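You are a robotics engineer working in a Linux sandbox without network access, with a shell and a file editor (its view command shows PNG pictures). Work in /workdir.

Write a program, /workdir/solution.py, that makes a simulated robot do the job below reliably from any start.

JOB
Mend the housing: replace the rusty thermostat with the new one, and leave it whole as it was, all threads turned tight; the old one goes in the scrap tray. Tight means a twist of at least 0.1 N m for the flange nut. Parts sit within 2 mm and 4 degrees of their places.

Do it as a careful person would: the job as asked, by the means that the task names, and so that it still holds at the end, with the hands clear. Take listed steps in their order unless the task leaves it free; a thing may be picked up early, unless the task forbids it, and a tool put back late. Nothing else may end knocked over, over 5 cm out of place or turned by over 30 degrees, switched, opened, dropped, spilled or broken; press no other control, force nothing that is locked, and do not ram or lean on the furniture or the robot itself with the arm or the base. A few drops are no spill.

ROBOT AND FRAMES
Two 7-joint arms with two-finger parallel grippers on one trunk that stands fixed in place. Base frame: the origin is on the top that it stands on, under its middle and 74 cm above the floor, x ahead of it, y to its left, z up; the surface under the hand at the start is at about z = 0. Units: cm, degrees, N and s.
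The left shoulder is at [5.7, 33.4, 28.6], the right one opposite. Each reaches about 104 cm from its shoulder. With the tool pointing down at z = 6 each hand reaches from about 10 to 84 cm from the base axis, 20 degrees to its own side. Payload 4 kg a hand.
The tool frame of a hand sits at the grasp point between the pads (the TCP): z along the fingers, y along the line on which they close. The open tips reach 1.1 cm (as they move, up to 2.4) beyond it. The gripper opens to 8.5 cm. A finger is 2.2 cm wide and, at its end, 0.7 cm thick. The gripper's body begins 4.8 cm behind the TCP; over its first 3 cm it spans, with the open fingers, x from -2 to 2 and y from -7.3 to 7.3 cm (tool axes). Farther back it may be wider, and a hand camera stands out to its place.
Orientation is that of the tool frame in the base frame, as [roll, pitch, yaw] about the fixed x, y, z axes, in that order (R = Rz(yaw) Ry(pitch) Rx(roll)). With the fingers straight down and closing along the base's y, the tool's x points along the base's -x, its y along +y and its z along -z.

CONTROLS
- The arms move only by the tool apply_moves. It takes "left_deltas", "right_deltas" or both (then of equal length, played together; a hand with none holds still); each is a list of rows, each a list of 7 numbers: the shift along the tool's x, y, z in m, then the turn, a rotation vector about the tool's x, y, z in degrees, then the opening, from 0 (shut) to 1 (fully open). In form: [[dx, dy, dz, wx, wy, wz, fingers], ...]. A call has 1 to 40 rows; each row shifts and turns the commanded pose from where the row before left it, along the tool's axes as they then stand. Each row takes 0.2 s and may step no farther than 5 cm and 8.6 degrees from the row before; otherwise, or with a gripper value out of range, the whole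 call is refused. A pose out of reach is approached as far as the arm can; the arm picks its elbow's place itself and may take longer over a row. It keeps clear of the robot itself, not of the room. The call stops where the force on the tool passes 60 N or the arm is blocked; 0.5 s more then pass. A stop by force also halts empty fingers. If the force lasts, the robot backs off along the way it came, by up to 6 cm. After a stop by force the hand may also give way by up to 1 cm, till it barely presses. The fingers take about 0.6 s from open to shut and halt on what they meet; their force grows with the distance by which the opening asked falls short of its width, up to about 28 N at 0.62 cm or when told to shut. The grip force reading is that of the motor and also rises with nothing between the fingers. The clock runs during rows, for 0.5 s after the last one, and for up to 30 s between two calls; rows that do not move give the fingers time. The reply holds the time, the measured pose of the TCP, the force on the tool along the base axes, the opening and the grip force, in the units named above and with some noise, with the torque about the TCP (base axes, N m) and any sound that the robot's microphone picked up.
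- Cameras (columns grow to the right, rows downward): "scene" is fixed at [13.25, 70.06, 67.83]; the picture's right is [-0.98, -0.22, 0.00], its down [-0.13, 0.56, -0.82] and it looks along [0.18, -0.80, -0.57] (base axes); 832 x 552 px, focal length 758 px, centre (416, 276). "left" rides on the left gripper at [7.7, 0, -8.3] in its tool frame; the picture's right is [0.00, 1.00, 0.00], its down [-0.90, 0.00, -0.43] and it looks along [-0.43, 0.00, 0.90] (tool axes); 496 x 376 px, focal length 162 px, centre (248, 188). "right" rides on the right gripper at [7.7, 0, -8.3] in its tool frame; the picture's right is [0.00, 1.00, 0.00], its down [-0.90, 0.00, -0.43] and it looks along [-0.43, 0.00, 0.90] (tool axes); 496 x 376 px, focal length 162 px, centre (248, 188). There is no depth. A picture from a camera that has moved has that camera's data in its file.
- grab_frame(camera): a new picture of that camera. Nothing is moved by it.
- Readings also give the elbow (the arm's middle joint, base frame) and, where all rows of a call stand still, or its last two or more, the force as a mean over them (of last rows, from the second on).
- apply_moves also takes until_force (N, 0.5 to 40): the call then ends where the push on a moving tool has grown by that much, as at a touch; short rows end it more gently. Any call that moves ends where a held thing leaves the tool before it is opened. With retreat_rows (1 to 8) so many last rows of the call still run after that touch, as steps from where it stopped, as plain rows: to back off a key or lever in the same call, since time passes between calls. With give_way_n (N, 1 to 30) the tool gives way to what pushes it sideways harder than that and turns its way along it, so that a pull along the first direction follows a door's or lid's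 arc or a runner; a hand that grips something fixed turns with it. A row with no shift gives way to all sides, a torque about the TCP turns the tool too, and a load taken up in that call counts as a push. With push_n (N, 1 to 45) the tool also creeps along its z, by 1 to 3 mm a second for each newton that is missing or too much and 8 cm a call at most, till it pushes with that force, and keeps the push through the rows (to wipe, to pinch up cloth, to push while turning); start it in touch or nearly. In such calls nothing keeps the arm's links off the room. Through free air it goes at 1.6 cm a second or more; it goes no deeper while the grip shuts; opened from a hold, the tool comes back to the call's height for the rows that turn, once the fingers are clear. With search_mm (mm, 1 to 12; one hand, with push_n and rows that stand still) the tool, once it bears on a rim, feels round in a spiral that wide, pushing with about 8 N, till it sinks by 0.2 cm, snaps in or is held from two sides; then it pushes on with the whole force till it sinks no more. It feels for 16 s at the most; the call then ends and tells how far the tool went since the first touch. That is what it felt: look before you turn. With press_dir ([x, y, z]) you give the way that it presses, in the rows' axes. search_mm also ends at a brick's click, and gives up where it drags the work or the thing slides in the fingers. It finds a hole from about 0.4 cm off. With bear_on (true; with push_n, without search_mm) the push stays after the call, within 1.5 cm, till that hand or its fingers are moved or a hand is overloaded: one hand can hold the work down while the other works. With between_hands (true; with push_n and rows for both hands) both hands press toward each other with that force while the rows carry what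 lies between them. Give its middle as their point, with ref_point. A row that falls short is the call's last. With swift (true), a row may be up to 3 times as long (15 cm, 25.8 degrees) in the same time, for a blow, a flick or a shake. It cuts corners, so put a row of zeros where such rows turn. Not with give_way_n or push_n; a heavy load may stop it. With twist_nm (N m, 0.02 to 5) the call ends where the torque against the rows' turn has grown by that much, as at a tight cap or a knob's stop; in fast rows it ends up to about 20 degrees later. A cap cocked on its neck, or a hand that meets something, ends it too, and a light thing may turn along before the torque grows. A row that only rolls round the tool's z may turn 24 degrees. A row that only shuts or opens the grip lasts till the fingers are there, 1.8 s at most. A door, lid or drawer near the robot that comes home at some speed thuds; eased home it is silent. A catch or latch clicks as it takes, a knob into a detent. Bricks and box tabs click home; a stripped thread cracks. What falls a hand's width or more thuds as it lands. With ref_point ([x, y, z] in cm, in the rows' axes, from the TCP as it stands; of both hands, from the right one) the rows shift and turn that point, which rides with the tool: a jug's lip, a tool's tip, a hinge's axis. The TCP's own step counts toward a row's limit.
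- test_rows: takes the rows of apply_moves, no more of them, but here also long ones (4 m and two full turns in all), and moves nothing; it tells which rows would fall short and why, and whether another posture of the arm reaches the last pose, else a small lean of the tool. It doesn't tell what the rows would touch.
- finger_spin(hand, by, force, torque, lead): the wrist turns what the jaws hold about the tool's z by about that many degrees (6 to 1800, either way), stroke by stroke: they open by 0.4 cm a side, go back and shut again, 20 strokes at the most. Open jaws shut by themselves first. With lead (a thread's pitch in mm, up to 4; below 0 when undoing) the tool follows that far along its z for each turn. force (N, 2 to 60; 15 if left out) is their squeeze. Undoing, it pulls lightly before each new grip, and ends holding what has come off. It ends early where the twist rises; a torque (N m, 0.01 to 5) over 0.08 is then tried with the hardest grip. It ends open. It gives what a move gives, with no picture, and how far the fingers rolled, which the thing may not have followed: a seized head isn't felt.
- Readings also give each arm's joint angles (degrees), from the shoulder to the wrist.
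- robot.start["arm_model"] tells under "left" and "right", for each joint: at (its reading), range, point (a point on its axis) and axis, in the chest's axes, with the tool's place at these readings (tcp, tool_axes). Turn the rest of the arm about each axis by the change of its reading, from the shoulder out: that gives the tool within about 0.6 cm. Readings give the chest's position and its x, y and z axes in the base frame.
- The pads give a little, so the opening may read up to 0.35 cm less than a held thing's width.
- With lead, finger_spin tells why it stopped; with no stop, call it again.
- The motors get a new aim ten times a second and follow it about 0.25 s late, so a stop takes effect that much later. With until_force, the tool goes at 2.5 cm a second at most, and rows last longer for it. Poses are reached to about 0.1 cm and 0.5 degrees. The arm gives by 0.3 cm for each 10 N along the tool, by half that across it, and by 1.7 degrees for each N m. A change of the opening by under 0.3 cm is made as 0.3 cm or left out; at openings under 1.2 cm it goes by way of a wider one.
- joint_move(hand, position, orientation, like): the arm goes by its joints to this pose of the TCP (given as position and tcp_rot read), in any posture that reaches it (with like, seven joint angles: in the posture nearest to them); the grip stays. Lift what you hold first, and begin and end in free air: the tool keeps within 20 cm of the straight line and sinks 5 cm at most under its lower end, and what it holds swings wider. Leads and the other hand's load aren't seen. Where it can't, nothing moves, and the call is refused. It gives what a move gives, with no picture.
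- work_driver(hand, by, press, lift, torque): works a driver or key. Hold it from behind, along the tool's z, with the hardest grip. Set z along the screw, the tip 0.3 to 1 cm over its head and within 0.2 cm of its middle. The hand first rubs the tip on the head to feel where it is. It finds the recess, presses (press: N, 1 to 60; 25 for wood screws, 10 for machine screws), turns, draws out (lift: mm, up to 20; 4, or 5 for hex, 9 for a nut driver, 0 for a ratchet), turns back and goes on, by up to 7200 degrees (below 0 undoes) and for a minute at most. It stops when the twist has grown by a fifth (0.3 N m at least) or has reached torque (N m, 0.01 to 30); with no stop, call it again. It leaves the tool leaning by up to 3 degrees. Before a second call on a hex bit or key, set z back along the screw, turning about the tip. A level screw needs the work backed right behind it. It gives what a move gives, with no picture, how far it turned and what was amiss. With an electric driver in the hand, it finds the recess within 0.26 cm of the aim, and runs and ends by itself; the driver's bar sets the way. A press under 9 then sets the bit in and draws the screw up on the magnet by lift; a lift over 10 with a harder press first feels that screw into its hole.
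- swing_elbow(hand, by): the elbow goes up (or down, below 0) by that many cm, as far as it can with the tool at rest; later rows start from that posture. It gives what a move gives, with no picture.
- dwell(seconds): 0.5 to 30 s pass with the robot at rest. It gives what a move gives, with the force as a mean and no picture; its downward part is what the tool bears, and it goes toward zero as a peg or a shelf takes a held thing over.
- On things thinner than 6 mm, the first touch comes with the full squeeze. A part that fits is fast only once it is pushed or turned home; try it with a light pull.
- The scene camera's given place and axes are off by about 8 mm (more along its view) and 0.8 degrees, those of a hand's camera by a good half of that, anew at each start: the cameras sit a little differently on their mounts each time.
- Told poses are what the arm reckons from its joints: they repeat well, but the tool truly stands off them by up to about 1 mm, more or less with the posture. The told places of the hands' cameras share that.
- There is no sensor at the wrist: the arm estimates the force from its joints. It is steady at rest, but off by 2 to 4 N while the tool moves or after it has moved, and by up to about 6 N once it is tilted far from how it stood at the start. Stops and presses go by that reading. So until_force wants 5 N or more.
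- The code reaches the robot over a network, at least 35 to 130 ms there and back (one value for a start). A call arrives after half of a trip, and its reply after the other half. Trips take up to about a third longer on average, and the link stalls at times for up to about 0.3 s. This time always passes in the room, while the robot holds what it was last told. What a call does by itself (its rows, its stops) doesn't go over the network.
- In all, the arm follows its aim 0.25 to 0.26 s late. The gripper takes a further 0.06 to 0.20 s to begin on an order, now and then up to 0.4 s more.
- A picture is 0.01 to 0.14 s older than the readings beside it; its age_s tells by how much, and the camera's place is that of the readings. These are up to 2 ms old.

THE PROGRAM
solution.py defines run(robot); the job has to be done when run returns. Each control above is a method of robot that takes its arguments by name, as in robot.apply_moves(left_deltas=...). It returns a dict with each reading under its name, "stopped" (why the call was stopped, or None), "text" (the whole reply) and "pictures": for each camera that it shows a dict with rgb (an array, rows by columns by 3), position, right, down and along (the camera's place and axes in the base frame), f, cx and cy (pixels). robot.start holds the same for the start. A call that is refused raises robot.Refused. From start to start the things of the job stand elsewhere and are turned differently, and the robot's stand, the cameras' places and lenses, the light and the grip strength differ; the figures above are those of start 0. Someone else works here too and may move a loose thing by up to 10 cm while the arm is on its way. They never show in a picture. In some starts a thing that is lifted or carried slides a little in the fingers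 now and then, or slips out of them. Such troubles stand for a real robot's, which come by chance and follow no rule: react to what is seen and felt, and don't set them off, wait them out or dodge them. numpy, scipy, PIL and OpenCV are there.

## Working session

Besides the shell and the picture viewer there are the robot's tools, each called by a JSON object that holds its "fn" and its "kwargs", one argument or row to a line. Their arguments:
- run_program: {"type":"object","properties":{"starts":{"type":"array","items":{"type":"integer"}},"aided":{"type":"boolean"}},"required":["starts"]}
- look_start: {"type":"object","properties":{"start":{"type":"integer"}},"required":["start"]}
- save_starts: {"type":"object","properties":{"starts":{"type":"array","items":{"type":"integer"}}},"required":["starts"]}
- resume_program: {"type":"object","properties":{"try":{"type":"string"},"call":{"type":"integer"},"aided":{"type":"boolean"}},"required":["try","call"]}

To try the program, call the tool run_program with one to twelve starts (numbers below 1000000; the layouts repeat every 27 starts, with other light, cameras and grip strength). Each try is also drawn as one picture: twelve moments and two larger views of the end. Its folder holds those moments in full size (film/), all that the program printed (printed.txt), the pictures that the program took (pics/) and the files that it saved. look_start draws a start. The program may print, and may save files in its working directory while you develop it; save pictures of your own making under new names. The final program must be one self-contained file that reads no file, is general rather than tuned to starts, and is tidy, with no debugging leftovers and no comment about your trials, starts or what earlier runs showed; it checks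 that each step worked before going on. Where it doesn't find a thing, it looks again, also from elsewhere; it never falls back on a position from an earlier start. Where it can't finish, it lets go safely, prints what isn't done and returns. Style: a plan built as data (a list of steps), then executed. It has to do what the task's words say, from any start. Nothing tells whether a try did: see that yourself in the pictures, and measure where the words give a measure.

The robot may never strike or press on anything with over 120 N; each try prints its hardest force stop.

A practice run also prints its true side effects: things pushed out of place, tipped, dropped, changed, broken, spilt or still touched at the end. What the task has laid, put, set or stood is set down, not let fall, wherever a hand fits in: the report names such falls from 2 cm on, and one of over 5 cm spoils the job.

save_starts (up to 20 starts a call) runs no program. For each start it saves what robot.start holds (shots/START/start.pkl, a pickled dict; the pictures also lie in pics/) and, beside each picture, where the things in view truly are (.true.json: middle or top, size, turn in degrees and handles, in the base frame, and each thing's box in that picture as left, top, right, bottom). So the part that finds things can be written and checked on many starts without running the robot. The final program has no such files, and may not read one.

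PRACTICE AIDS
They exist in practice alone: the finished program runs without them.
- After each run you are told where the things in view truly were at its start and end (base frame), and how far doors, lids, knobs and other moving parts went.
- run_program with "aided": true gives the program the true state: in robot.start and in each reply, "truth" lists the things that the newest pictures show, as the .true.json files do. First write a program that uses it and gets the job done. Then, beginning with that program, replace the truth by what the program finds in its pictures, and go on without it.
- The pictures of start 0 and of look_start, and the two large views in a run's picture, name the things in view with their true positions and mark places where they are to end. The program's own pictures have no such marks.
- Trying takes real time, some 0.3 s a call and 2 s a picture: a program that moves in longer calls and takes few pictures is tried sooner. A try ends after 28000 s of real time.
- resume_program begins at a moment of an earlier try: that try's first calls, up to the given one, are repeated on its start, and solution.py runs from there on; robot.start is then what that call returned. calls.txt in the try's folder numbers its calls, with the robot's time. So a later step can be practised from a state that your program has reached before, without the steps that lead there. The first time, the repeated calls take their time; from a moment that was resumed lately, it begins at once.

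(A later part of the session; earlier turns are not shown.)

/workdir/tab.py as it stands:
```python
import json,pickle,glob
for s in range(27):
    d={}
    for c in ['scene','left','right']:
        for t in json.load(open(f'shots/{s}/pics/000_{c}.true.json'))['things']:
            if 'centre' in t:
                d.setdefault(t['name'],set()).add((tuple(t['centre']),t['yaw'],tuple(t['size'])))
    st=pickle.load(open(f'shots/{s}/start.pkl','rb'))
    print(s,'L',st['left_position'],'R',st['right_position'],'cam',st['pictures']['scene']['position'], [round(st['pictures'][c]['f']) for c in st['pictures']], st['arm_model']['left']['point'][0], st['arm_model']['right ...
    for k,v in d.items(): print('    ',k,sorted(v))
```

```bash
cd /workdir && cat dev/harness.py dev/x1.py; python3 tab.py
```

```text
# ================================================================ practice harness (never in the final program)
import pickle as _pickle, time as _time, traceback as _tb
_LOG = open("log.txt", "w"); _SHOTS = []; _STATE = {"truth": {}, "clock": 0, "calls": 0, "fresh": []}
_NAMES = {"first nut": "flange nut", "second nut": "flange nut", "outlet": "water outlet", "tray": "scrap tray"}
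np.set_printoptions(precision=2, suppress=True, linewidth=250)


def _log(*a):
    print(f"{_STATE['clock']:7.1f} #{_STATE['calls']}", *a, file=_LOG, flush=True)


class _Spy:
    def __init__(self, robot):
        self._robot, self.start, self.Refused = robot, robot.start, robot.Refused

    def __getattr__(self, name):
        def call(**kw):
            reply = getattr(self._robot, name)(**kw)
            _STATE["calls"] += 1
            _STATE["clock"] = reply.get("clock", _STATE["clock"])
            _STATE["fresh"] = [t for t in reply.get("truth") or [] if "centre" in t]
            side = kw.get("hand") or kw.get("camera") or ("left" if "left_deltas" in kw else "right")
            if name != "grab_frame" and side + "_position" in reply:
                opts = {k: v for k, v in kw.items() if not k.endswith("deltas") and k not in ("hand", "like", "orientation")}
                sound = [l for l in reply["text"].split("\n") if "sound" in l or "heard" in l or "rolled" in l]
                _log("   .", name[:6], side[0], len(kw.get(side + "_deltas", ())), opts if name != "joint_move" else "",
                     np.array(reply[side + "_position"]), np.round(reply[side + "_tcp_rot"]), "w", reply[side + "_gripper_width"],
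                     "F", np.array(reply[side + "_force"]), "Tz", reply[side + "_wrist_torque"][2],
                     "j", np.round(reply[side + "_joint angles"]).astype(int)[[2, 6]], (reply["stopped"] or "")[:110], *sound)
            if name == "grab_frame":
                _STATE["picture"] = reply["pictures"][side]
            return reply
        return call


def _true(thing, near):
    found = [t for t in _STATE["fresh"] if t["name"] == _NAMES.get(thing.name, thing.name)]
    if not found:
        return None
    t = min(found, key=lambda t: np.linalg.norm(np.array(t["centre"]) - near))
    yaw = t["yaw"] + (90 if thing.kind in (OUTLET, NUT) else 0)
    place = np.array([*t["centre"][:2], t["foot_top_z"][0]])
    if thing.kind is OUTLET and t["tilt"] < 10:
        place += turned((0, 0, yaw)) @ (1.2, 0, 0)
    return place, yaw, t["tilt"]




def _trace(self, tag, arm, thing=None, frame=None, score=None, **more):
    text = ""
    if tag == "calibrated":
        nuts = [t["centre"] for t in _STATE["fresh"] if t["name"] == "flange nut"]
        text = f"mount {arm.mount} at {frame[:2, 3]} yaw {yaw_of(frame):.2f} " + (f"err {frame[:2, 3] - np.mean(nuts, 0)[:2]}" if len(nuts) == 2 else "")
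    elif thing is not None:
        guess = arm.tool @ arm.grip if arm is not None and arm.load is thing else thing.pose
        est = guess if frame is None else frame
        text = f"{thing.name} est {est[:3, 3]} {yaw_of(est):.0f} tilt {tilt_of(est):.0f}"
        true = _true(thing, est[:3, 3])
        if true:
            text += f" ERR {est[:3, 3] - true[0]} {wrap(yaw_of(est) - true[1], thing.kind.period):.1f} true tilt {true[2]}"
            if arm is not None:
                text += f" inhand {arm.tool[:3, :3].T @ (true[0] - arm.tool[:3, 3])}"
        if arm is not None:
            text += f" w {arm.width}"
    _log(tag.upper(), arm.side[0] if arm else "", text, "" if score is None else f"score {score:.2f}", more or "")
    if _SHOTS:
        _SHOTS[-1].setdefault("tags", []).append((tag, thing and thing.name, frame, score, _STATE["calls"]))


Job.trace = _trace
_look = Arm.look


def _spied_look(arm):
    view = _look(arm)
    picture = dict(_STATE["picture"]); picture["position"] = picture["position"] + arm.trim
    picture["rgb"] = cv2.imencode(".png", np.asarray(picture["rgb"]))[1]
    _SHOTS.append(dict(pic=picture, tool=arm.tool.copy(), w=float(arm.width), side=arm.side, truth=_STATE["fresh"], call=_STATE["calls"],
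                       load=arm.load and arm.load.name, grip=arm.grip, mount=arm.mount.copy(), trim=arm.trim.copy(),
                       things={n: (t.pose, t.known, t.fitted) for n, t in _STATE["job"].things.items()}))
    _log("   pic", len(_SHOTS) - 1)
    return view


Arm.look = _spied_look
_init = Bench.__init__


def _spied_init(self, *a, **k):
    _STATE["job"] = self
    _init(self, *a, **k)


Bench.__init__ = _spied_init
_trouble = Trouble.__init__


def _spied_trouble(self, text):
    _trouble(self, text)
    _log("TROUBLE", text, [(t["name"], t["centre"], t["tilt"]) for t in _STATE["fresh"] if t["name"] in ("flange nut", "water outlet") or "thermo" in t["name"]])


Trouble.__init__ = _spied_trouble
_run = run


def run(robot):
    started = _time.process_time()
    try:
        _run(_Spy(robot))
    except Exception:
        _log(_tb.format_exc()); print(_tb.format_exc()[-700:])
    finally:
        _pickle.dump(dict(shots=_SHOTS, mounts={a.side: a.mount for a in _STATE["job"].arms}, bare=_STATE["job"].bare), open("shots.pkl", "wb"))
        print("end", _STATE["clock"], "s,", _STATE["calls"], "calls,", len(_SHOTS), "pictures, cpu", round(_time.process_time() - started))

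def _experiment(job):
    job.survey()
    nut = job.things["first nut"]
    arm, grip, _ = job.choose(nut, job.parking(nut), False)
    arm.opening = 2.6
    job.travel(arm, raised(nut.pose @ grip, 5))
    _log("STILL")
    for k in range(4): arm.send([[0, 0, 0, 0, 0, 0, arm.opening / 8.5]] * 2)
    for d in (0.01, 0.03, 0.1):
        _log("STEP x", d)
        for k in range(5): arm.send([[d / 100, 0, 0, 0, 0, 0, arm.opening / 8.5]])
        for k in range(5): arm.send([[-d / 100, 0, 0, 0, 0, 0, arm.opening / 8.5]])
    _log("STEP z")
    for k in range(5): arm.send([[0, 0, 0.002, 0, 0, 0, arm.opening / 8.5]])
    for k in range(5): arm.send([[0, 0, -0.002, 0, 0, 0, arm.opening / 8.5]] + [[0, 0, 0, 0, 0, 0, arm.opening / 8.5]] * 3)
    job.reach_for(arm, nut, grip)
    def show(tag):
        job.look(arm); _log(tag, [(t["yaw"], t["foot_top_z"]) for t in _STATE["fresh"] if t["name"] == "flange nut"])
    for torque in (0.1, 0.15, 0.2, 0.3):
        arm.spin(by=-60, lead=-1.25, force=25); show("UNDONE")
        arm.spin(by=200, lead=1.25, force=20, torque=torque); show(f"TIGHT {torque}")
    for torque in (0.3, 0.4, 0.6, 1.0):
        arm.spin(by=120, lead=1.25, force=20, torque=torque); show(f"TIGHT {torque}")
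    arm.go(raised(arm.tool, 6))
PLAN[:] = [("x", _experiment)]
0 L [45.4, 29.94, 36.42] R [43.02, -16.07, 35.12] cam [13.25 70.06 67.83] [758, 162, 162] [6.0, 33.0, -12.83] [6.0, -33.0, -12.83]
     new thermostat [((21.8, 13.7, 2.3), 158.0, (5.4, 5.4, 4.6))]
     water outlet [((34.8, 6.0, 11.5), -90.0, (11.8, 9.3, 8.1))]
     flange nut [((36.0, 1.2, 10.5), -90.0, (1.7, 1.7, 1.1)), ((36.0, 10.8, 10.5), -90.0, (1.7, 1.7, 1.1))]
     leaflet [((64.9, 2.7, 13.3), -98.0, (42.0, 19.3, 26.5))]
     scrap tray [((20.0, -13.0, 1.5), -105.0, (14.0, 11.0, 3.0))]
     rust loosener can [((75.2, -36.0, 11.0), -95.0, (6.6, 6.6, 22.0))]
1 L [48.46, 43.24, 33.96] R [37.58, 1.9, 31.12] cam [-28.45 -44.46  61.49] [695, 162, 162] [6.0, 33.0, -12.83] [6.0, -33.0, -12.83]
     new thermostat [((22.9, 22.5, 2.3), 118.0, (5.4, 5.4, 4.6))]
     water outlet [((29.8, 11.0, 11.5), -90.0, (11.8, 9.3, 8.1))]
     flange nut [((31.0, 6.2, 10.5), -90.0, (1.7, 1.7, 1.1)), ((31.0, 15.8, 10.5), -90.0, (1.7, 1.7, 1.1))]
     leaflet [((51.1, 6.5, 13.3), -95.0, (42.0, 19.3, 26.5))]
     scrap tray [((16.5, -6.2, 1.5), -62.0, (14.0, 11.0, 3.0))]
2 L [34.0, 16.04, 41.24] R [34.71, -14.46, 38.35] cam [-31.75  32.78  71.58] [678, 162, 162] [6.0, 33.0, -12.83] [6.0, -33.0, -12.83]
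     new thermostat [((14.3, 18.4, 2.3), 171.0, (5.4, 5.4, 4.6))]
     water outlet [((24.8, 1.0, 11.5), -90.0, (11.8, 9.3, 8.1))]
     flange nut [((26.0, -3.8, 10.5), -90.0, (1.7, 1.7, 1.1)), ((26.0, 5.8, 10.5), -90.0, (1.7, 1.7, 1.1))]
     leaflet [((52.0, 11.0, 13.3), -71.0, (42.0, 19.3, 26.5))]
     scrap tray [((22.4, -27.3, 1.5), -111.0, (14.0, 11.0, 3.0))]
3 L [30.73, 21.64, 41.4] R [36.13, -10.45, 38.83] cam [23.06 73.8  66.06] [690, 162, 162] [6.0, 33.0, -12.83] [6.0, -33.0, -12.83]
     new thermostat [((13.8, 24.1, 2.3), 107.0, (5.4, 5.4, 4.6))]
     water outlet [((34.8, 6.0, 11.5), -90.0, (11.8, 9.3, 8.1))]
     flange nut [((36.0, 1.2, 10.5), -90.0, (1.7, 1.7, 1.1)), ((36.0, 10.8, 10.5), -90.0, (1.7, 1.7, 1.1))]
     scrap tray [((20.6, -17.3, 1.5), -56.0, (14.0, 11.0, 3.0))]
     leaflet [((59.4, 6.5, 13.3), -99.0, (42.0, 19.3, 26.5))]
4 L [34.76, 14.39, 39.27] R [43.43, -15.12, 35.22] cam [16.36 59.02 77.11] [758, 162, 162] [6.0, 33.0, -12.83] [6.0, -33.0, -12.83]
     new thermostat [((29.6, 13.2, 2.3), 149.0, (5.4, 5.4, 4.6))]
     water outlet [((34.8, -4.0, 11.5), -90.0, (11.8, 9.3, 8.1))]
     flange nut [((36.0, -8.8, 10.5), -90.0, (1.7, 1.7, 1.1)), ((36.0, 0.8, 10.5), -90.0, (1.7, 1.7, 1.1))]
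     leaflet [((64.1, 0.0, 13.3), -96.0, (42.0, 19.3, 26.5))]
     scrap tray [((19.7, 0.3, 1.5), 97.0, (14.0, 11.0, 3.0))]
5 L [48.04, 54.26, 33.32] R [37.53, -3.52, 31.11] cam [ -7.69 -35.05  82.12] [628, 162, 162] [6.0, 33.0, -12.83] [6.0, -33.0, -12.83]
     new thermostat [((23.5, 21.6, 2.3), -115.0, (5.4, 5.4, 4.6))]
     water outlet [((29.8, 11.0, 11.5), -90.0, (11.8, 9.3, 8.1))]
     flange nut [((31.0, 6.2, 10.5), -90.0, (1.7, 1.7, 1.1)), ((31.0, 15.8, 10.5), -90.0, (1.7, 1.7, 1.1))]
     leaflet [((60.5, 10.6, 13.3), -76.0, (42.0, 19.3, 26.5))]
     scrap tray [((15.7, 4.2, 1.5), 142.0, (14.0, 11.0, 3.0))]
6 L [35.23, 13.24, 38.97] R [35.26, -13.13, 38.89] cam [-1.93 -2.04 95.3 ] [749, 162, 162] [6.0, 33.0, -12.83] [6.0, -33.0, -12.83]
     new thermostat [((27.6, 16.7, 2.3), -65.0, (5.4, 5.4, 4.6))]
     water outlet [((34.8, 1.0, 11.5), -90.0, (11.8, 9.3, 8.1))]
     flange nut [((36.0, -3.8, 10.5), -90.0, (1.7, 1.7, 1.1)), ((36.0, 5.8, 10.5), -90.0, (1.7, 1.7, 1.1))]
     leaflet [((55.6, -12.7, 13.3), -96.0, (42.0, 19.3, 26.5))]
     scrap tray [((25.2, -12.8, 1.5), -74.0, (14.0, 11.0, 3.0))]
7 L [48.97, 39.16, 34.45] R [37.62, 1.04, 33.3] cam [  6.9  -68.47  34.34] [736, 162, 162] [6.0, 33.0, -12.83] [6.0, -33.0, -12.83]
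     new thermostat [((30.4, 31.2, 2.3), -151.0, (5.4, 5.4, 4.6))]
     water outlet [((29.8, 11.0, 11.5), -90.0, (11.8, 9.3, 8.1))]
     flange nut [((31.0, 6.2, 10.5), -90.0, (1.7, 1.7, 1.1)), ((31.0, 15.8, 10.5), -90.0, (1.7, 1.7, 1.1))]
     scrap tray [((36.0, -9.9, 1.5), -127.0, (14.0, 11.0, 3.0))]
     leaflet [((59.2, 17.7, 13.3), -88.0, (42.0, 19.3, 26.5))]
8 L [32.0, 19.67, 42.37] R [45.85, -3.64, 36.27] cam [ 5.29 48.21 76.99] [758, 162, 162] [6.0, 33.0, -12.83] [6.0, -33.0, -12.83]
     new thermostat [((45.7, 20.6, 2.3), 33.0, (5.4, 5.4, 4.6))]
     water outlet [((34.8, 11.0, 11.5), -90.0, (11.8, 9.3, 8.1))]
     flange nut [((36.0, 6.2, 10.5), -90.0, (1.7, 1.7, 1.1)), ((36.0, 15.8, 10.5), -90.0, (1.7, 1.7, 1.1))]
     leaflet [((63.9, -2.1, 13.3), -90.0, (42.0, 19.3, 26.5))]
     scrap tray [((38.9, -15.2, 1.5), -86.0, (14.0, 11.0, 3.0))]
9 L [33.06, 31.96, 41.18] R [37.57, 1.67, 34.89] cam [  0.48  14.34 104.23] [758, 162, 162] [6.0, 33.0, -12.83] [6.0, -33.0, -12.83]
     new thermostat [((27.9, 15.4, 2.3), 175.0, (5.4, 5.4, 4.6))]
     water outlet [((34.8, 16.0, 11.5), -90.0, (11.8, 9.3, 8.1))]
     flange nut [((36.0, 11.2, 10.5), -90.0, (1.7, 1.7, 1.1)), ((36.0, 20.8, 10.5), -90.0, (1.7, 1.7, 1.1))]
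     scrap tray [((17.2, -1.7, 1.5), -70.0, (14.0, 11.0, 3.0))]
     leaflet [((65.6, 22.5, 13.3), -90.0, (42.0, 19.3, 26.5))]
10 L [31.13, 33.82, 43.78] R [45.9, -2.02, 36.88] cam [ 3.69 77.31 62.14] [709, 162, 162] [6.0, 33.0, -12.83] [6.0, -33.0, -12.83]
     new thermostat [((17.2, 29.0, 2.3), 18.0, (5.4, 5.4, 4.6))]
     water outlet [((24.8, 11.0, 11.5), -90.0, (11.8, 9.3, 8.1))]
     flange nut [((26.0, 6.2, 10.5), -90.0, (1.7, 1.7, 1.1)), ((26.0, 15.8, 10.5), -90.0, (1.7, 1.7, 1.1))]
     leaflet [((54.2, -1.3, 13.3), -93.0, (42.0, 19.3, 26.5))]
     scrap tray [((29.5, -16.9, 1.5), -115.0, (14.0, 11.0, 3.0))]
     rust loosener can [((65.2, -31.0, 11.0), -95.0, (6.6, 6.6, 22.0))]
11 L [36.45, 27.95, 38.59] R [36.43, -9.3, 34.33] cam [-23.24  44.96  70.4 ] [706, 162, 162] [6.0, 33.0, -12.83] [6.0, -33.0, -12.83]
     new thermostat [((20.4, 22.7, 2.3), -152.0, (5.4, 5.4, 4.6))]
     water outlet [((34.8, 6.0, 11.5), -90.0, (11.8, 9.3, 8.1))]
     flange nut [((36.0, 1.2, 10.5), -90.0, (1.7, 1.7, 1.1)), ((36.0, 10.8, 10.5), -90.0, (1.7, 1.7, 1.1))]
     leaflet [((58.6, 0.9, 13.3), -89.0, (42.0, 19.3, 26.5))]
     scrap tray [((19.6, -15.5, 1.5), -58.0, (14.0, 11.0, 3.0))]
12 L [35.6, 29.07, 37.09] R [36.24, -10.02, 41.12] cam [-1.79 44.52 86.71] [758, 162, 162] [6.0, 33.0, -12.83] [6.0, -33.0, -12.83]
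     new thermostat [((24.2, 10.9, 2.3), -38.0, (5.4, 5.4, 4.6))]
     water outlet [((34.8, 11.0, 11.5), -90.0, (11.8, 9.3, 8.1))]
     flange nut [((36.0, 6.2, 10.5), -90.0, (1.7, 1.7, 1.1)), ((36.0, 15.8, 10.5), -90.0, (1.7, 1.7, 1.1))]
     scrap tray [((39.7, -16.0, 1.5), -58.0, (14.0, 11.0, 3.0))]
     leaflet [((63.3, 5.2, 13.3), -86.0, (42.0, 19.3, 26.5))]
13 L [30.05, 22.63, 42.58] R [36.67, -8.33, 42.38] cam [-13.91 -38.94  91.04] [734, 162, 162] [6.0, 33.0, -12.83] [6.0, -33.0, -12.83]
     new thermostat [((11.6, 13.3, 2.3), -141.0, (5.4, 5.4, 4.6))]
     water outlet [((34.8, 6.0, 11.5), -90.0, (11.8, 9.3, 8.1))]
     flange nut [((36.0, 1.2, 10.5), -90.0, (1.7, 1.7, 1.1)), ((36.0, 10.8, 10.5), -90.0, (1.7, 1.7, 1.1))]
     scrap tray [((21.3, -10.7, 1.5), -103.0, (14.0, 11.0, 3.0))]
14 L [42.22, 46.31, 36.03] R [45.94, -2.68, 38.19] cam [-18.2  -15.26  84.53] [698, 162, 162] [6.0, 33.0, -12.83] [6.0, -33.0, -12.83]
     new thermostat [((26.1, 28.1, 2.3), 94.0, (5.4, 5.4, 4.6))]
     water outlet [((34.8, 16.0, 11.5), -90.0, (11.8, 9.3, 8.1))]
     flange nut [((36.0, 11.2, 10.5), -90.0, (1.7, 1.7, 1.1)), ((36.0, 20.8, 10.5), -90.0, (1.7, 1.7, 1.1))]
     leaflet [((54.3, 6.9, 13.3), -99.0, (42.0, 19.3, 26.5))]
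     scrap tray [((30.7, -6.1, 1.5), -69.0, (14.0, 11.0, 3.0))]
15 L [42.65, 41.48, 33.2] R [37.59, -2.02, 31.09] cam [-0.94 66.46 74.86] [758, 162, 162] [6.0, 33.0, -12.83] [6.0, -33.0, -12.83]
     new thermostat [((31.9, 33.1, 2.3), 15.0, (5.4, 5.4, 4.6))]
     water outlet [((34.8, 16.0, 11.5), -90.0, (11.8, 9.3, 8.1))]
     flange nut [((36.0, 11.2, 10.5), -90.0, (1.7, 1.7, 1.1)), ((36.0, 20.8, 10.5), -90.0, (1.7, 1.7, 1.1))]
     scrap tray [((38.6, -9.6, 1.5), -62.0, (14.0, 11.0, 3.0))]
     leaflet [((63.6, 5.3, 13.3), -91.0, (42.0, 19.3, 26.5))]
16 L [42.81, 45.8, 40.57] R [37.46, -2.98, 39.6] cam [-10.8   70.65  65.5 ] [758, 162, 162] [6.0, 33.0, -12.83] [6.0, -33.0, -12.83]
     new thermostat [((39.9, 27.7, 2.3), -159.0, (5.4, 5.4, 4.6))]
     water outlet [((34.8, 16.0, 11.5), -90.0, (11.8, 9.3, 8.1))]
     flange nut [((36.0, 11.2, 10.5), -90.0, (1.7, 1.7, 1.1)), ((36.0, 20.8, 10.5), -90.0, (1.7, 1.7, 1.1))]
     scrap tray [((39.4, -6.7, 1.5), -90.0, (14.0, 11.0, 3.0))]
     leaflet [((60.4, 27.3, 13.3), -83.0, (42.0, 19.3, 26.5))]
17 L [32.9, 18.26, 40.37] R [35.69, -11.67, 41.81] cam [-12.32 -37.05  87.13] [758, 162, 162] [6.0, 33.0, -12.83] [6.0, -33.0, -12.83]
     new thermostat [((20.8, 2.6, 2.3), -99.0, (5.4, 5.4, 4.6))]
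     water outlet [((34.8, 6.0, 11.5), -90.0, (11.8, 9.3, 8.1))]
     flange nut [((36.0, 1.2, 10.5), -90.0, (1.7, 1.7, 1.1)), ((36.0, 10.8, 10.5), -90.0, (1.7, 1.7, 1.1))]
     leaflet [((57.4, 16.0, 13.3), -91.0, (42.0, 19.3, 26.5))]
     scrap tray [((34.0, -14.6, 1.5), -117.0, (14.0, 11.0, 3.0))]
18 L [40.52, 59.58, 36.41] R [45.3, 7.79, 31.09] cam [-17.82 -10.28  82.41] [673, 162, 162] [6.0, 33.0, -12.83] [6.0, -33.0, -12.83]
     new thermostat [((28.4, 41.7, 2.3), -122.0, (5.4, 5.4, 4.6))]
     water outlet [((29.8, 16.0, 11.5), -90.0, (11.8, 9.3, 8.1))]
     flange nut [((31.0, 11.2, 10.5), -90.0, (1.7, 1.7, 1.1)), ((31.0, 20.8, 10.5), -90.0, (1.7, 1.7, 1.1))]
     leaflet [((53.9, 28.7, 13.3), -106.0, (42.0, 19.3, 26.5))]
19 L [39.15, 24.08, 33.42] R [36.91, -7.41, 35.36] cam [-14.46  32.03  84.17] [758, 162, 162] [6.0, 33.0, -12.83] [6.0, -33.0, -12.83]
     new thermostat [((39.3, 20.1, 2.3), -49.0, (5.4, 5.4, 4.6))]
     water outlet [((29.8, 6.0, 11.5), -90.0, (11.8, 9.3, 8.1))]
     flange nut [((31.0, 1.2, 10.5), -90.0, (1.7, 1.7, 1.1)), ((31.0, 10.8, 10.5), -90.0, (1.7, 1.7, 1.1))]
     leaflet [((60.2, 0.0, 13.3), -81.0, (42.0, 19.3, 26.5))]
     scrap tray [((21.7, -13.2, 1.5), -57.0, (14.0, 11.0, 3.0))]
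20 L [42.81, 16.73, 34.12] R [34.96, -13.84, 38.43] cam [-30.21  36.44  68.68] [712, 162, 162] [6.0, 33.0, -12.83] [6.0, -33.0, -12.83]
     new thermostat [((15.7, 14.8, 2.3), -160.0, (5.4, 5.4, 4.6))]
     water outlet [((34.8, 1.0, 11.5), -90.0, (11.8, 9.3, 8.1))]
     flange nut [((36.0, -3.8, 10.5), -90.0, (1.7, 1.7, 1.1)), ((36.0, 5.8, 10.5), -90.0, (1.7, 1.7, 1.1))]
     leaflet [((64.8, -0.7, 13.3), -82.0, (42.0, 19.3, 26.5))]
     scrap tray [((40.6, -18.2, 1.5), -60.0, (14.0, 11.0, 3.0))]
21 L [42.16, 46.34, 36.68] R [45.95, 1.09, 37.97] cam [-4.5  15.34 98.8 ] [721, 162, 162] [6.0, 33.0, -12.83] [6.0, -33.0, -12.83]
     new thermostat [((33.9, 37.2, 2.3), 30.0, (5.4, 5.4, 4.6))]
     water outlet [((34.8, 16.0, 11.5), -90.0, (11.8, 9.3, 8.1))]
     flange nut [((36.0, 11.2, 10.5), -90.0, (1.7, 1.7, 1.1)), ((36.0, 20.8, 10.5), -90.0, (1.7, 1.7, 1.1))]
     leaflet [((63.4, 7.3, 13.3), -87.0, (42.0, 19.3, 26.5))]
     scrap tray [((27.4, -0.8, 1.5), -101.0, (14.0, 11.0, 3.0))]
22 L [35.15, 13.35, 40.74] R [34.67, -14.43, 40.83] cam [19.97 52.86 73.32] [758, 162, 162] [6.0, 33.0, -12.83] [6.0, -33.0, -12.83]
     new thermostat [((24.1, 3.0, 2.3), -51.0, (5.4, 5.4, 4.6))]
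     water outlet [((34.8, 1.0, 11.5), -90.0, (11.8, 9.3, 8.1))]
     flange nut [((36.0, -3.8, 10.5), -90.0, (1.7, 1.7, 1.1)), ((36.0, 5.8, 10.5), -90.0, (1.7, 1.7, 1.1))]
     leaflet [((59.9, -12.1, 13.3), -98.0, (42.0, 19.3, 26.5))]
     scrap tray [((20.6, -14.1, 1.5), -54.0, (14.0, 11.0, 3.0))]
23 L [35.46, 12.63, 38.25] R [35.13, -13.48, 41.4] cam [ 8.42 61.02 83.8 ] [758, 162, 162] [6.0, 33.0, -12.83] [6.0, -33.0, -12.83]
     new thermostat [((20.6, 5.3, 2.3), 137.0, (5.4, 5.4, 4.6))]
     water outlet [((34.8, 1.0, 11.5), -90.0, (11.8, 9.3, 8.1))]
     flange nut [((36.0, -3.8, 10.5), -90.0, (1.7, 1.7, 1.1)), ((36.0, 5.8, 10.5), -90.0, (1.7, 1.7, 1.1))]
     leaflet [((62.0, 13.2, 13.3), -105.0, (42.0, 19.3, 26.5))]
     scrap tray [((39.1, -25.4, 1.5), -126.0, (14.0, 11.0, 3.0))]
24 L [34.3, 15.43, 40.25] R [43.6, -14.61, 33.97] cam [-13.16  36.73  79.57] [758, 162, 162] [6.0, 33.0, -12.83] [6.0, -33.0, -12.83]
     new thermostat [((29.1, 15.2, 2.3), -126.0, (5.4, 5.4, 4.6))]
     water outlet [((29.8, 1.0, 11.5), -90.0, (11.8, 9.3, 8.1))]
     flange nut [((31.0, -3.8, 10.5), -90.0, (1.7, 1.7, 1.1)), ((31.0, 5.8, 10.5), -90.0, (1.7, 1.7, 1.1))]
     leaflet [((59.3, -4.8, 13.3), -84.0, (42.0, 19.3, 26.5))]
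     scrap tray [((20.5, -18.3, 1.5), -50.0, (14.0, 11.0, 3.0))]
     rust loosener can [((70.2, -41.0, 11.0), -95.0, (6.6, 6.6, 22.0))]
25 L [35.6, 12.21, 39.17] R [41.32, -20.21, 34.9] cam [  8.33 -73.36  58.21] [671, 162, 162] [6.0, 33.0, -12.83] [6.0, -33.0, -12.83]
     new thermostat [((24.6, 15.9, 2.3), -135.0, (5.4, 5.4, 4.6))]
     water outlet [((29.8, 1.0, 11.5), -90.0, (11.8, 9.3, 8.1))]
     flange nut [((31.0, -3.8, 10.5), -90.0, (1.7, 1.7, 1.1)), ((31.0, 5.8, 10.5), -90.0, (1.7, 1.7, 1.1))]
     leaflet [((53.3, 7.8, 13.3), -81.0, (42.0, 19.3, 26.5))]
     scrap tray [((19.9, -20.2, 1.5), -113.0, (14.0, 11.0, 3.0))]
     rust loosener can [((70.2, -41.0, 11.0), -95.0, (6.6, 6.6, 22.0))]
26 L [33.04, 18.05, 37.89] R [34.69, -14.49, 43.92] cam [ -0.45   3.87 105.4 ] [758, 162, 162] [6.0, 33.0, -12.83] [6.0, -33.0, -12.83]
     new thermostat [((22.4, 0.8, 2.3), 98.0, (5.4, 5.4, 4.6))]
     water outlet [((34.8, 6.0, 11.5), -90.0, (11.8, 9.3, 8.1))]
     flange nut [((36.0, 1.2, 10.5), -90.0, (1.7, 1.7, 1.1)), ((36.0, 10.8, 10.5), -90.0, (1.7, 1.7, 1.1))]
     leaflet [((53.1, 17.3, 13.3), -84.0, (42.0, 19.3, 26.5))]
     scrap tray [((41.3, -15.9, 1.5), -93.0, (14.0, 11.0, 3.0))]
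```

View /workdir/start0/pics/000_scene.png

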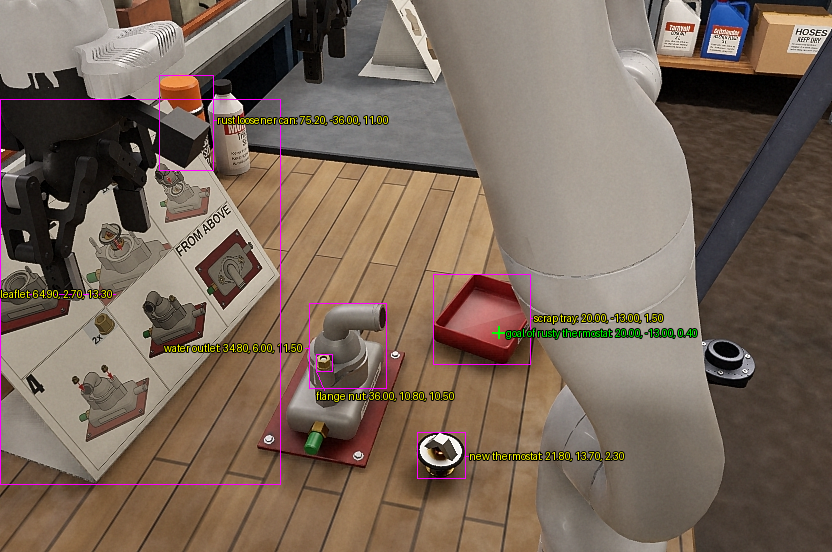

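```bash
cd /workdir && ls runs/016_start22 runs/016_start22/film; cat runs/016_start22/printed.txt; grep -v '   pic' runs/016_start22/log.txt | cut -c1-230 | sed -n 60,175p
```

```text
runs/016_start22:
calls.txt
film
film.png
log.txt
pics
printed.txt
shots.pkl
solution.py

runs/016_start22/film:
00_0s.png
01_27s.png
02_46s.png
03_59s.png
04_78s.png
05_233s.png
06_315s.png
07_512s.png
08_601s.png
09_666s.png
10_869s.png
11_1086s.png
end 1086.0 s, 309 calls, 60 pictures, cpu 11
  293.2 #71    . apply_ l 1 {} [43.93 17.17  4.23] [179.   0.  60.] w 1.29 F [ 0.6  1.2 -0.8] Tz 0.0 j [ 35 -45] 
  294.0 #72    . apply_ l 1 {} [43.97 17.03  4.23] [-180.    0.   59.] w 1.29 F [ 0.   1.5 -0.4] Tz 0.0 j [ 36 -46] 
  295.2 #73    . apply_ l 3 {'until_force': 6.0} [43.98 17.03  3.47] [-180.    0.   59.] w 1.29 F [-0.9  0.4 -0.6] Tz 0.1 j [ 35 -45] 
  297.6 #74    . apply_ l 9 {'until_force': 6.0} [43.98 16.99  2.79] [180.   0.  59.] w 1.29 F [-0.4 -0.9  2.1] Tz 0.04 j [ 34 -44] 
  299.1 #75    . apply_ l 4 {'until_force': 6.0} [43.98 17.02  2.78] [-180.    0.   59.] w 1.29 F [-0.2 -0.1 -0.4] Tz 0.0 j [ 34 -44] stopped in row 4 (left hand): the force on the tool changed by as much as was asked; the command
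  299.1 #75 LOWERED l first nut est [43.92 16.99  0.  ] 119 tilt 0 ERR [-0.08 -0.11  0.  ] 0.2 true tilt 0 inhand [ 0.17 -0.03  2.78] w 1.29  
  300.3 #76    . apply_ l 2 {} [43.99 17.01  2.77] [-180.    0.   59.] w 2.65 F [-0.1 -0.1 -0.8] Tz 0.01 j [ 34 -44] 
  301.5 #77    . apply_ l 3 {} [43.9  17.06  7.76] [180.   0.  59.] w 2.65 F [ 0.3  0.3 -1.2] Tz 0.09 j [ 39 -49] 
  301.5 #78 LET GO l first nut est [43.95 17.19  0.  ] 119 tilt 0 ERR [-0.05  0.09  0.  ] 0.2 true tilt 0 inhand [0.18 0.05 7.76] w 2.65 score 0.65 
  302.9 #79    . apply_ l 1 {} [43.98 17.    8.36] [-180.    0.   59.] w 2.65 F [-0.4  0.2 -0.5] Tz 0.02 j [ 40 -50] 
  306.7 #80    . apply_ l 16 {} [35.9  -3.73 17.67] [-180.    0.  -60.] w 2.65 F [-0.7  0.7 -0.1] Tz 0.08 j [10 15] 
  306.7 #81 HOVER FITTED l second nut est [35.92 -3.81  9.9 ] 0 tilt 0 ERR [-0.08 -0.01  0.  ] 0.0 true tilt 0 inhand [ 0.08 -0.1   7.77] w 2.65  
  307.6 #82    . apply_ l 1 {} [35.96 -3.76 17.73] [-180.    0.  -60.] w 2.65 F [-0.8  0.3  0.1] Tz 0.05 j [10 14] 
  308.4 #83    . apply_ l 1 {} [36.06 -3.7  17.62] [180.  -0. -60.] w 2.65 F [-0.1 -0.2  0.4] Tz 0.1 j [10 15] 
  309.4 #84    . apply_ l 1 {} [35.93 -3.77 17.74] [-180.    0.  -60.] w 2.65 F [0.6 0.1 0. ] Tz 0.08 j [12 15] 
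  310.2 #85    . apply_ l 1 {} [35.92 -3.64 17.62] [-180.    0.  -60.] w 2.65 F [-0.4  0.2 -0.1] Tz 0.08 j [12 16] 
  312.9 #86    . apply_ l 10 {'until_force': 6.0} [35.97 -3.74 12.7 ] [180.  -0. -60.] w 2.65 F [ 1.6  1.2 -0.5] Tz 0.13 j [11 16] 
  313.9 #87    . apply_ l 1 {} [35.97 -3.77 12.8 ] [-180.    0.  -60.] w 2.65 F [ 0.   1.1 -0.7] Tz 0.03 j [11 16] 
  314.7 #88    . apply_ l 1 {} [35.99 -3.77 12.69] [180.  -0. -60.] w 2.65 F [-0.1  0.4  0. ] Tz 0.16 j [11 16] 
  315.5 #89    . apply_ l 1 {} [35.96 -3.6  12.73] [180.  -0. -60.] w 2.65 F [-0.3  0.8 -0.9] Tz 0.13 j [11 16] 
  316.3 #90    . apply_ l 1 {} [35.96 -3.84 12.81] [-180.    0.  -60.] w 2.65 F [-0.2  0.6 -0.4] Tz 0.08 j [11 16] 
  393.5 #91    . finger l 0 {'by': -1800, 'lead': -1.25, 'force': 25} [35.9  -3.78 13.14] [-180.   -0.  160.] w 2.12 F [-0.1  0.9  0.2] Tz -0.03 j [  57 -175]  fingers rolled: -940.0
  393.5 #91 SPUN l second nut est [35.92 -3.81  9.9 ] 0 tilt 0 ERR [-0.08 -0.01 -0.3 ] 20.0 true tilt 0 inhand [-0.11  0.12  2.94] w 2.12  
  461.8 #92    . finger l 0 {'by': -1800, 'lead': -1.25, 'force': 25} [35.97 -3.8  13.43] [-180.    1.  160.] w 2.12 F [-0.6  0.  -0.4] Tz 0.0 j [  58 -175]  fingers rolled: -720.0
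  461.8 #92 SPUN l second nut est [35.92 -3.81  9.9 ] 0 tilt 0 ERR [-0.08 -0.01 -0.6 ] 20.0 true tilt 0 inhand [-0.    0.11  2.93] w 2.12  
  512.4 #93    . finger l 0 {'by': -1800, 'lead': -1.25, 'force': 25} [35.99 -3.85 14.12] [180.   1. 160.] w 1.29 F [ 0.3  1.3 -0.8] Tz -0.01 j [  64 -172] it has come off its thread and is still held fingers rolled: -540.0
  512.4 #93 SPUN l second nut est [35.92 -3.81  9.9 ] 0 tilt 0 ERR [-0.08 -0.01 -1.2 ] 20.0 true tilt 0 inhand [0.05 0.14 3.02] w 1.29  
  512.4 #94 HOLD l second nut est [35.99 -3.95 10.95] -140 tilt 1 ERR [-0.01 -0.15 -0.15] -0.3 true tilt 0 inhand [0.05 0.14 3.02] w 1.29 score 0.58 
  513.5 #95    . apply_ l 1 {} [36.   -3.79 15.16] [180.   1. 160.] w 1.29 F [ 0.2 -0.1 -0.1] Tz -0.02 j [  66 -172] 
  517.3 #96    . apply_ l 16 {} [ 34.99 -16.88   4.24] [-180.    0.   40.] w 1.29 F [ 0.2  0.3 -1.1] Tz -0.09 j [ 30 -79] 
  517.3 #97 HOLD l second nut est [ 34.95 -16.96   1.18] 100 tilt 0 ERR [-0.05 -0.06 -0.12] -0.3 true tilt 1 inhand [ 0.08 -0.02  2.94] w 1.29 score 0.49 
  518.3 #98    . apply_ l 1 {} [ 34.89 -17.04   4.31] [180.   0.  40.] w 1.29 F [-0.1  0.5 -1. ] Tz -0.11 j [ 30 -79] 
  518.3 #99 HOLD l second nut est [ 34.86 -17.12   1.13] 100 tilt 0 ERR [-0.04 -0.12 -0.17] -0.1 true tilt 1 inhand [ 0.12 -0.07  3.01] w 1.29 score 0.49 
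  520.1 #100    . apply_ l 1 {} [ 34.98 -16.79   4.21] [-180.    0.   39.] w 1.29 F [-0.4  0.7 -1.1] Tz -0.13 j [ 30 -79] 
  521.6 #101    . apply_ l 1 {} [ 34.91 -17.06   4.42] [180.   0.  40.] w 1.29 F [ 0.1  0.7 -0.8] Tz -0.12 j [ 30 -80] 
  522.5 #102    . apply_ l 1 {} [ 35.02 -16.89   4.27] [180.   0.  40.] w 1.29 F [-1.4  0.  -1.1] Tz -0.07 j [ 30 -79] 
  523.2 #103    . apply_ l 1 {} [ 34.92 -16.92   4.36] [180.   0.  39.] w 1.29 F [-1.2 -0.6 -1.2] Tz -0.09 j [ 30 -79] 
  524.2 #104    . apply_ l 2 {'until_force': 6.0} [ 34.92 -16.92   3.57] [180.   0.  39.] w 1.29 F [ 0.9 -0.5  0.3] Tz 0.03 j [ 30 -79] 
  526.5 #105    . apply_ l 8 {'until_force': 6.0} [ 34.95 -16.95   2.99] [180.   0.  39.] w 1.29 F [-1.   1.7  4.1] Tz 0.06 j [ 29 -78] 
  528.3 #106    . apply_ l 5 {'until_force': 6.0} [ 34.96 -16.95   2.99] [180.   0.  39.] w 1.29 F [-0.4  0.5  0.8] Tz 0.09 j [ 29 -79] stopped in row 5 (left hand): the force on the tool changed by as much as was asked; the comma
  528.3 #106 LOWERED l second nut est [ 34.92 -17.01   0.  ] 100 tilt 0 ERR [-0.08 -0.11  0.  ] 0.7 true tilt 0 inhand [ 0.15 -0.06  2.99] w 1.29  
  529.5 #107    . apply_ l 2 {} [ 34.96 -16.94   2.98] [180.   0.  39.] w 2.65 F [-0.4  0.3  0.5] Tz 0.09 j [ 29 -79] 
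  530.7 #108    . apply_ l 3 {} [ 34.97 -16.92   8.02] [180.   0.  39.] w 2.65 F [-0.1  1.1 -0.5] Tz -0.06 j [ 31 -80] 
  530.7 #109 LET GO l second nut est [ 35.01 -16.81   0.  ] 100 tilt 0 ERR [0.01 0.09 0.  ] 0.7 true tilt 0 inhand [ 0.12 -0.05  8.02] w 2.65 score 0.72 
  532.3 #110    . apply_ l 1 {} [ 34.93 -16.86   9.85] [180.   0.  39.] w 5.13 F [0.  0.3 1.1] Tz 0.0 j [ 31 -81] 
  534.3 #111    . apply_ l 7 {} [35.85  1.05 19.44] [180.  -0.   0.] w 5.13 F [-1.1  0.1 -0.1] Tz 0.0 j [ 26 -35] 
  534.3 #112 HOVER FITTED l outlet est [35.92  0.99  7.5 ] 0 tilt 0 ERR [-0.08 -0.01  0.  ] 0.0 true tilt 0 inhand [ 0.17 -0.1  11.94] w 5.13  
  535.3 #113    . apply_ l 1 {} [36.04  1.01 19.39] [-180.    0.    0.] w 5.13 F [-0.5  0.4  0.4] Tz 0.06 j [ 26 -35] 
  536.1 #114    . apply_ l 1 {} [36.01  1.12 19.49] [180.  -0.   0.] w 5.13 F [ 0.3 -0.1  0.1] Tz 0.04 j [ 26 -35] 
  536.9 #115    . apply_ l 1 {} [35.92  1.1  19.39] [180.  -0.   0.] w 5.13 F [ 0.6 -0.3  0.8] Tz 0.07 j [ 26 -35] 
  537.7 #116    . apply_ l 1 {} [35.93  1.13 19.48] [180.   0.   0.] w 5.13 F [ 0.   0.  -0.3] Tz -0.06 j [ 26 -34] 
  540.5 #117    . apply_ l 11 {'until_force': 6.0} [36.    1.14 14.22] [180.   0.   0.] w 5.13 F [-0.2 -0.2  0.5] Tz 0.09 j [ 24 -32] 
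  541.3 #118    . apply_ l 1 {} [36.    1.   14.22] [180.  -0.   0.] w 5.13 F [-0.2  1.   0.8] Tz 0.05 j [ 24 -32] 
  542.1 #119    . apply_ l 1 {} [35.99  1.12 14.13] [180.  -0.   0.] w 5.13 F [-0.2  0.5  0.2] Tz 0.08 j [ 24 -32] 
  542.9 #120    . apply_ l 1 {} [35.88  1.12 14.23] [-180.    0.    0.] w 5.13 F [ 0.4  0.2 -0.1] Tz 0.05 j [ 24 -33] 
  543.7 #121    . apply_ l 1 {} [36.    1.01 14.21] [180.  -0.   0.] w 5.13 F [ 1.   0.6 -0.1] Tz 0.01 j [ 24 -32] 
  545.1 #122    . apply_ l 2 {} [36.    1.01 14.22] [180.  -0.   0.] w 2.99 F [ 1.   0.8 -0.1] Tz 0.0 j [ 24 -32] 
  545.1 #122 CLOSED l outlet est [35.92  0.99  7.5 ] 0 tilt 0 ERR [-0.08 -0.01  0.  ] 0.0 true tilt 0 inhand [ 0.02 -0.09  6.72] w 2.99  
  545.1 #123 HOLD l outlet est [35.78  1.24  7.72] 3 tilt 0 ERR [-0.22  0.24  0.22] 3.3 true tilt 0 inhand [ 0.02 -0.09  6.72] w 2.99 score 0.60 
  546.7 #124    . apply_ l 4 {} [36.    1.04 18.44] [180.  -0.   0.] w 2.99 F [-0.3 -0.7 -2.3] Tz -0.15 j [ 25 -35] 
  550.1 #125    . apply_ l 14 {} [36.18 24.79  7.65] [-180.    0.   27.] w 2.99 F [-0.2 -1.1 -2.2] Tz 0.01 j [ 27 -16] 
  550.1 #126 HOLD l outlet est [36.04 24.77  0.86] 27 tilt 0 ERR [-0.13  0.02 -0.04] 0.2 true tilt 0 inhand [ 0.04 -0.01  6.75] w 2.99 score 0.96 
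  551.1 #127    . apply_ l 1 {} [36.14 24.82  7.97] [-180.    0.   27.] w 2.99 F [-0.6 -0.4 -2.2] Tz -0.02 j [ 28 -17] 
  551.9 #128    . apply_ l 1 {} [36.03 25.11  8.02] [180.   0.  30.] w 2.99 F [ 0.1  0.  -2.6] Tz 0.06 j [ 28 -18] 
  551.9 #129 HOLD l outlet est [35.82 24.96  1.02] 30 tilt 0 ERR [-0.12 -0.14 -0.28] -0.0 true tilt 0 inhand [ 0.   -0.13  6.72] w 2.99 score 0.96 
  552.9 #130    . apply_ l 1 {} [36.15 25.11  8.02] [-180.    0.   30.] w 2.99 F [-1.  -0.2 -3.5] Tz 0.13 j [ 29 -19] 
  553.9 #131    . apply_ l 2 {'until_force': 6.0} [36.21 25.02  7.41] [-180.   -0.   30.] w 2.99 F [-0.6 -0.1 -2.5] Tz 0.08 j [ 28 -18] 
  556.7 #132    . apply_ l 9 {'until_force': 6.0} [36.19 25.07  6.75] [-180.   -0.   30.] w 2.99 F [ 0.   0.3 -1.1] Tz 0.06 j [ 27 -17] stopped in row 9 (left hand): the force on the tool changed by as much as was asked; the comma
  556.7 #132 LOWERED l outlet est [35.92 24.99  0.  ] 30 tilt 0 ERR [-0.22 -0.11  0.  ] 0.0 true tilt 0 inhand [ 0.03 -0.09  6.75] w 2.99  
  558.1 #133    . apply_ l 2 {} [36.21 25.07  6.75] [-180.   -0.   30.] w 5.13 F [-0.7 -0.7 -0.3] Tz 0.06 j [ 27 -17] 
  559.3 #134    . apply_ l 3 {} [36.16 25.08 11.8 ] [-180.   -0.   30.] w 5.13 F [-1.8  0.  -0.5] Tz -0.05 j [ 34 -24] 
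  559.3 #135 LET GO l outlet est [36.14 25.03  0.  ] 30 tilt 0 ERR [0.   0.03 0.  ] -0.1 true tilt 0 inhand [-0.    0.02 11.8 ] w 5.13 score 0.98 
  560.3 #136    . apply_ l 1 {} [36.18 25.09 12.27] [-180.   -0.   30.] w 5.13 F [-0.4 -1.2 -0.5] Tz 0.03 j [ 34 -25] 
  564.9 #137    . apply_ l 19 {} [ 21.   -13.65  22.13] [ 180.   -0. -112.] w 5.13 F [-0.9  0.2 -0.2] Tz 0.05 j [-7 37] 
  567.9 #139    . apply_ l 11 {} [ 20.93 -13.54  22.01] [180.   0. -32.] w 5.13 F [-0.1  0.9 -1.1] Tz 0.1 j [ 12 -34] 
  567.9 #140 FIND  tray est [ 20.5  -13.83   0.  ] 125 tilt 0 ERR [-0.1   0.27  0.  ] -0.6 true tilt 0 score 0.85 
  570.8 #141    . apply_ l 8 {} [35.92  1.21 16.39] [-180.    0.  -90.] w 2.99 F [-1.1  0.5 -0.4] Tz 0.05 j [ 1 44] 
  571.7 #142    . apply_ l 1 {} [35.95  1.06 15.39] [180.   0. -90.] w 2.99 F [-0.3  0.7 -0.9] Tz -0.02 j [ 1 44] 
  571.7 #143 HOVER FITTED l rusty thermostat est [35.92  0.99  4.7 ] 90 tilt 0 ERR [-0.08 -0.01  0.  ] 0.0 true tilt 0 inhand [-0.01 -0.09 10.69] w 2.99  
  574.4 #144    . apply_ l 10 {'until_force': 6.0} [36.    1.05 10.56] [180.   0. -90.] w 2.99 F [ 0.3  0.7 -0.2] Tz 0.12 j [ 0 44] 
  575.2 #145    . apply_ l 1 {} [35.9   1.1  10.38] [180.   0. -90.] w 2.99 F [ 0.   0.2 -0.4] Tz 0.03 j [ 0 43] 
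  576.0 #146    . apply_ l 1 {} [36.    1.11 10.53] [180.   0. -90.] w 3.04 F [ 0.6 -0.4 -0.3] Tz -0.06 j [ 0 44] 
  576.8 #147    . apply_ l 1 {} [36.02  0.98 10.42] [180.   0. -90.] w 2.99 F [ 0.  -0.7 -0.5] Tz 0.0 j [ 0 44] 
  577.6 #148    . apply_ l 1 {} [35.91  1.07 10.4 ] [180.   0. -90.] w 2.99 F [ 0.7 -0.5 -1. ] Tz -0.04 j [ 0 43] 
  579.0 #149    . apply_ l 2 {} [35.9   1.17 10.43] [-180.    0.  -90.] w 1.2 F [ 0.5  1.3 -0.3] Tz -0.02 j [ 0 43] 
  579.0 #149 CLOSED l rusty thermostat est [35.92  0.99  4.7 ] 90 tilt 0 ERR [ 0.02 -0.01  0.  ] 0.0 true tilt 0 inhand [ 0.08 -0.03  5.73] w 1.2  
  579.0 #150 HOLD l rusty thermostat est [35.87  1.08  4.31] 90 tilt 0 ERR [-0.03  0.08 -0.39] 0.0 true tilt 0 inhand [ 0.08 -0.03  5.73] w 1.2 score 0.36 
  580.9 #151    . apply_ l 5 {} [35.88  1.14 15.44] [-180.    0.  -90.] w 1.2 F [-1.8 -0.5 -0.8] Tz -0.06 j [ 0 43] 
  584.0 #152    . apply_ l 12 {} [ 20.57 -13.8    7.73] [-180.    0. -115.] w 1.2 F [ 0.6  1.1 -0.9] Tz 0.07 j [-6 37] 
  584.0 #153 HOLD l rusty thermostat est [ 20.55 -13.87   1.58] 65 tilt 0 ERR [ 0.05  0.03 -0.42] 0.3 true tilt 0 inhand [0.05 0.04 5.73] w 1.2 score 0.32 
  585.0 #154    . apply_ l 1 {} [ 20.58 -13.73   7.76] [-180.    0. -115.] w 1.2 F [ 0.6  0.7 -1.3] Tz 0.07 j [-6 37] 
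  585.0 #155 HOLD l rusty thermostat est [ 20.56 -13.81   1.57] 65 tilt 0 ERR [ 0.06  0.09 -0.43] 0.3 true tilt 0 inhand [0.1  0.01 5.76] w 1.2 score 0.38 
  585.9 #156    . apply_ l 1 {} [ 20.5  -13.7    7.75] [ 180.   -0. -114.] w 1.2 F [ 0.7  0.2 -1.4] Tz 0.11 j [-6 37] 
  586.7 #157    . apply_ l 1 {} [ 20.5  -13.79   7.87] [-180.    0. -115.] w 1.2 F [ 0.7  0.8 -0.9] Tz 0.14 j [-6 37] 
  587.5 #158    . apply_ l 1 {} [ 20.61 -13.67   7.69] [-180.    0. -115.] w 1.2 F [-0.4  1.4 -0.8] Tz 0.11 j [-6 37] 
  588.4 #159    . apply_ l 1 {} [ 20.54 -13.78   7.78] [ 180.   -0. -115.] w 1.2 F [-0.3  0.8 -0.6] Tz 0.08 j [-6 38] 
  589.4 #160    . apply_ l 2 {'until_force': 6.0} [ 20.51 -13.74   6.97] [ 180.   -0. -115.] w 1.2 F [-0.2  1.2 -0.7] Tz 0.12 j [-6 38] 
  591.6 #161    . apply_ l 8 {'until_force': 6.0} [ 20.49 -13.75   6.15] [ 180.   -0. -115.] w 1.2 F [-0.5  0.1 -1.9] Tz 0.25 j [-6 38] 
  592.6 #162    . apply_ l 2 {'until_force': 6.0} [ 20.48 -13.74   6.14] [ 180.   -0. -115.] w 1.2 F [-0.7  0.7  1.4] Tz 0.24 j [-6 38] 
  592.6 #162 LOWERED l rusty thermostat est [ 20.5  -13.83   0.4 ] 65 tilt 0 ERR [0.1  0.07 0.  ] 0.4 true tilt 0 inhand [ 0.07 -0.02  5.74] w 1.2  
  593.8 #163    . apply_ l 2 {} [ 20.5  -13.73   5.99] [ 180.   -0. -115.] w 2.99 F [-0.5  0.1 -1.5] Tz 0.2 j [-6 38] 
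  595.0 #164    . apply_ l 3 {} [ 20.5  -13.75  11.08] [ 180.   -0. -115.] w 2.99 F [ 1.4  0.4 -1.1] Tz -0.02 j [-6 39] 
  595.0 #165 LET GO l rusty thermostat est [ 20.26 -14.04   0.4 ] 65 tilt 0 ERR [-0.14 -0.14  0.  ] 0.4 true tilt 0 inhand [ 0.05 -0.01 10.68] w 2.99 score 0.45 
  597.5 #166    . apply_ l 8 {} [24.15  3.15 10.82] [180.  -0. -54.] w 2.99 F [ 0.5  0.  -0.8] Tz -0.03 j [10  2] 
  597.5 #167 HOVER l new thermostat est [23.94  2.94  0.  ] 130 tilt 0 ERR [-0.16 -0.06  0.  ] 1.0 true tilt 0 inhand [ 0.02 -0.01 10.82] w 2.99 score 0.73 
  598.5 #168    . apply_ l 1 {} [23.92  2.99 10.75] [-180.    0.  -50.] w 2.99 F [-1.3  1.3 -1. ] Tz 0.0 j [11 -2] 
  599.3 #169    . apply_ l 1 {} [23.93  2.97 10.78] [-180.    0.  -50.] w 2.99 F [-1.   1.5 -1.2] Tz -0.02 j [11 -2] 
  600.1 #170    . apply_ l 1 {} [24.02  3.1  10.89] [180.  -0. -50.] w 2.99 F [-1.4  0.9 -2.1] Tz 0.05 j [11 -2] 
  600.9 #171    . apply_ l 1 {} [24.05  3.01 10.76] [180.   0. -50.] w 2.99 F [ 0.4  0.7 -0.9] Tz 0.02 j [10 -1] 
  603.7 #172    . apply_ l 11 {'until_force': 6.0} [23.96  3.07  5.72] [180.   0. -50.] w 2.99 F [ 0.3 -0.4  0.8] Tz 0.06 j [10  4] 
  604.5 #173    . apply_ l 1 {} [23.94  3.05  5.79] [-180.    0.  -50.] w 2.99 F [ 0.1 -0.6  0.1] Tz -0.02 j [11  3] 
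  605.3 #174    . apply_ l 1 {} [23.93  2.96  5.69] [180.  -0. -50.] w 2.99 F [ 0.2 -0.5  0. ] Tz -0.01 j [10  3] 
  606.3 #175    . apply_ l 1 {} [24.05  3.13  5.78] [180.   0. -50.] w 2.99 F [-0.1 -0.1 -0.2] Tz 0.11 j [10  4] 
  607.1 #176    . apply_ l 1 {} [23.93  2.99  5.74] [180.   0. -50.] w 2.99 F [-0.8  1.   0.6] Tz 0.05 j [10  3] 
  608.5 #177    . apply_ l 2 {} [23.94  2.95  5.78] [180.   0. -50.] w 1.2 F [-1.   0.5  0.2] Tz 0.02 j [10  3] 
  608.5 #177 CLOSED l new thermostat est [23.94  2.94  0.  ] 130 tilt 0 ERR [-0.06  0.04  0.  ] 0.0 true tilt 1 inhand [ 0.04 -0.11  5.78] w 1.2  
```

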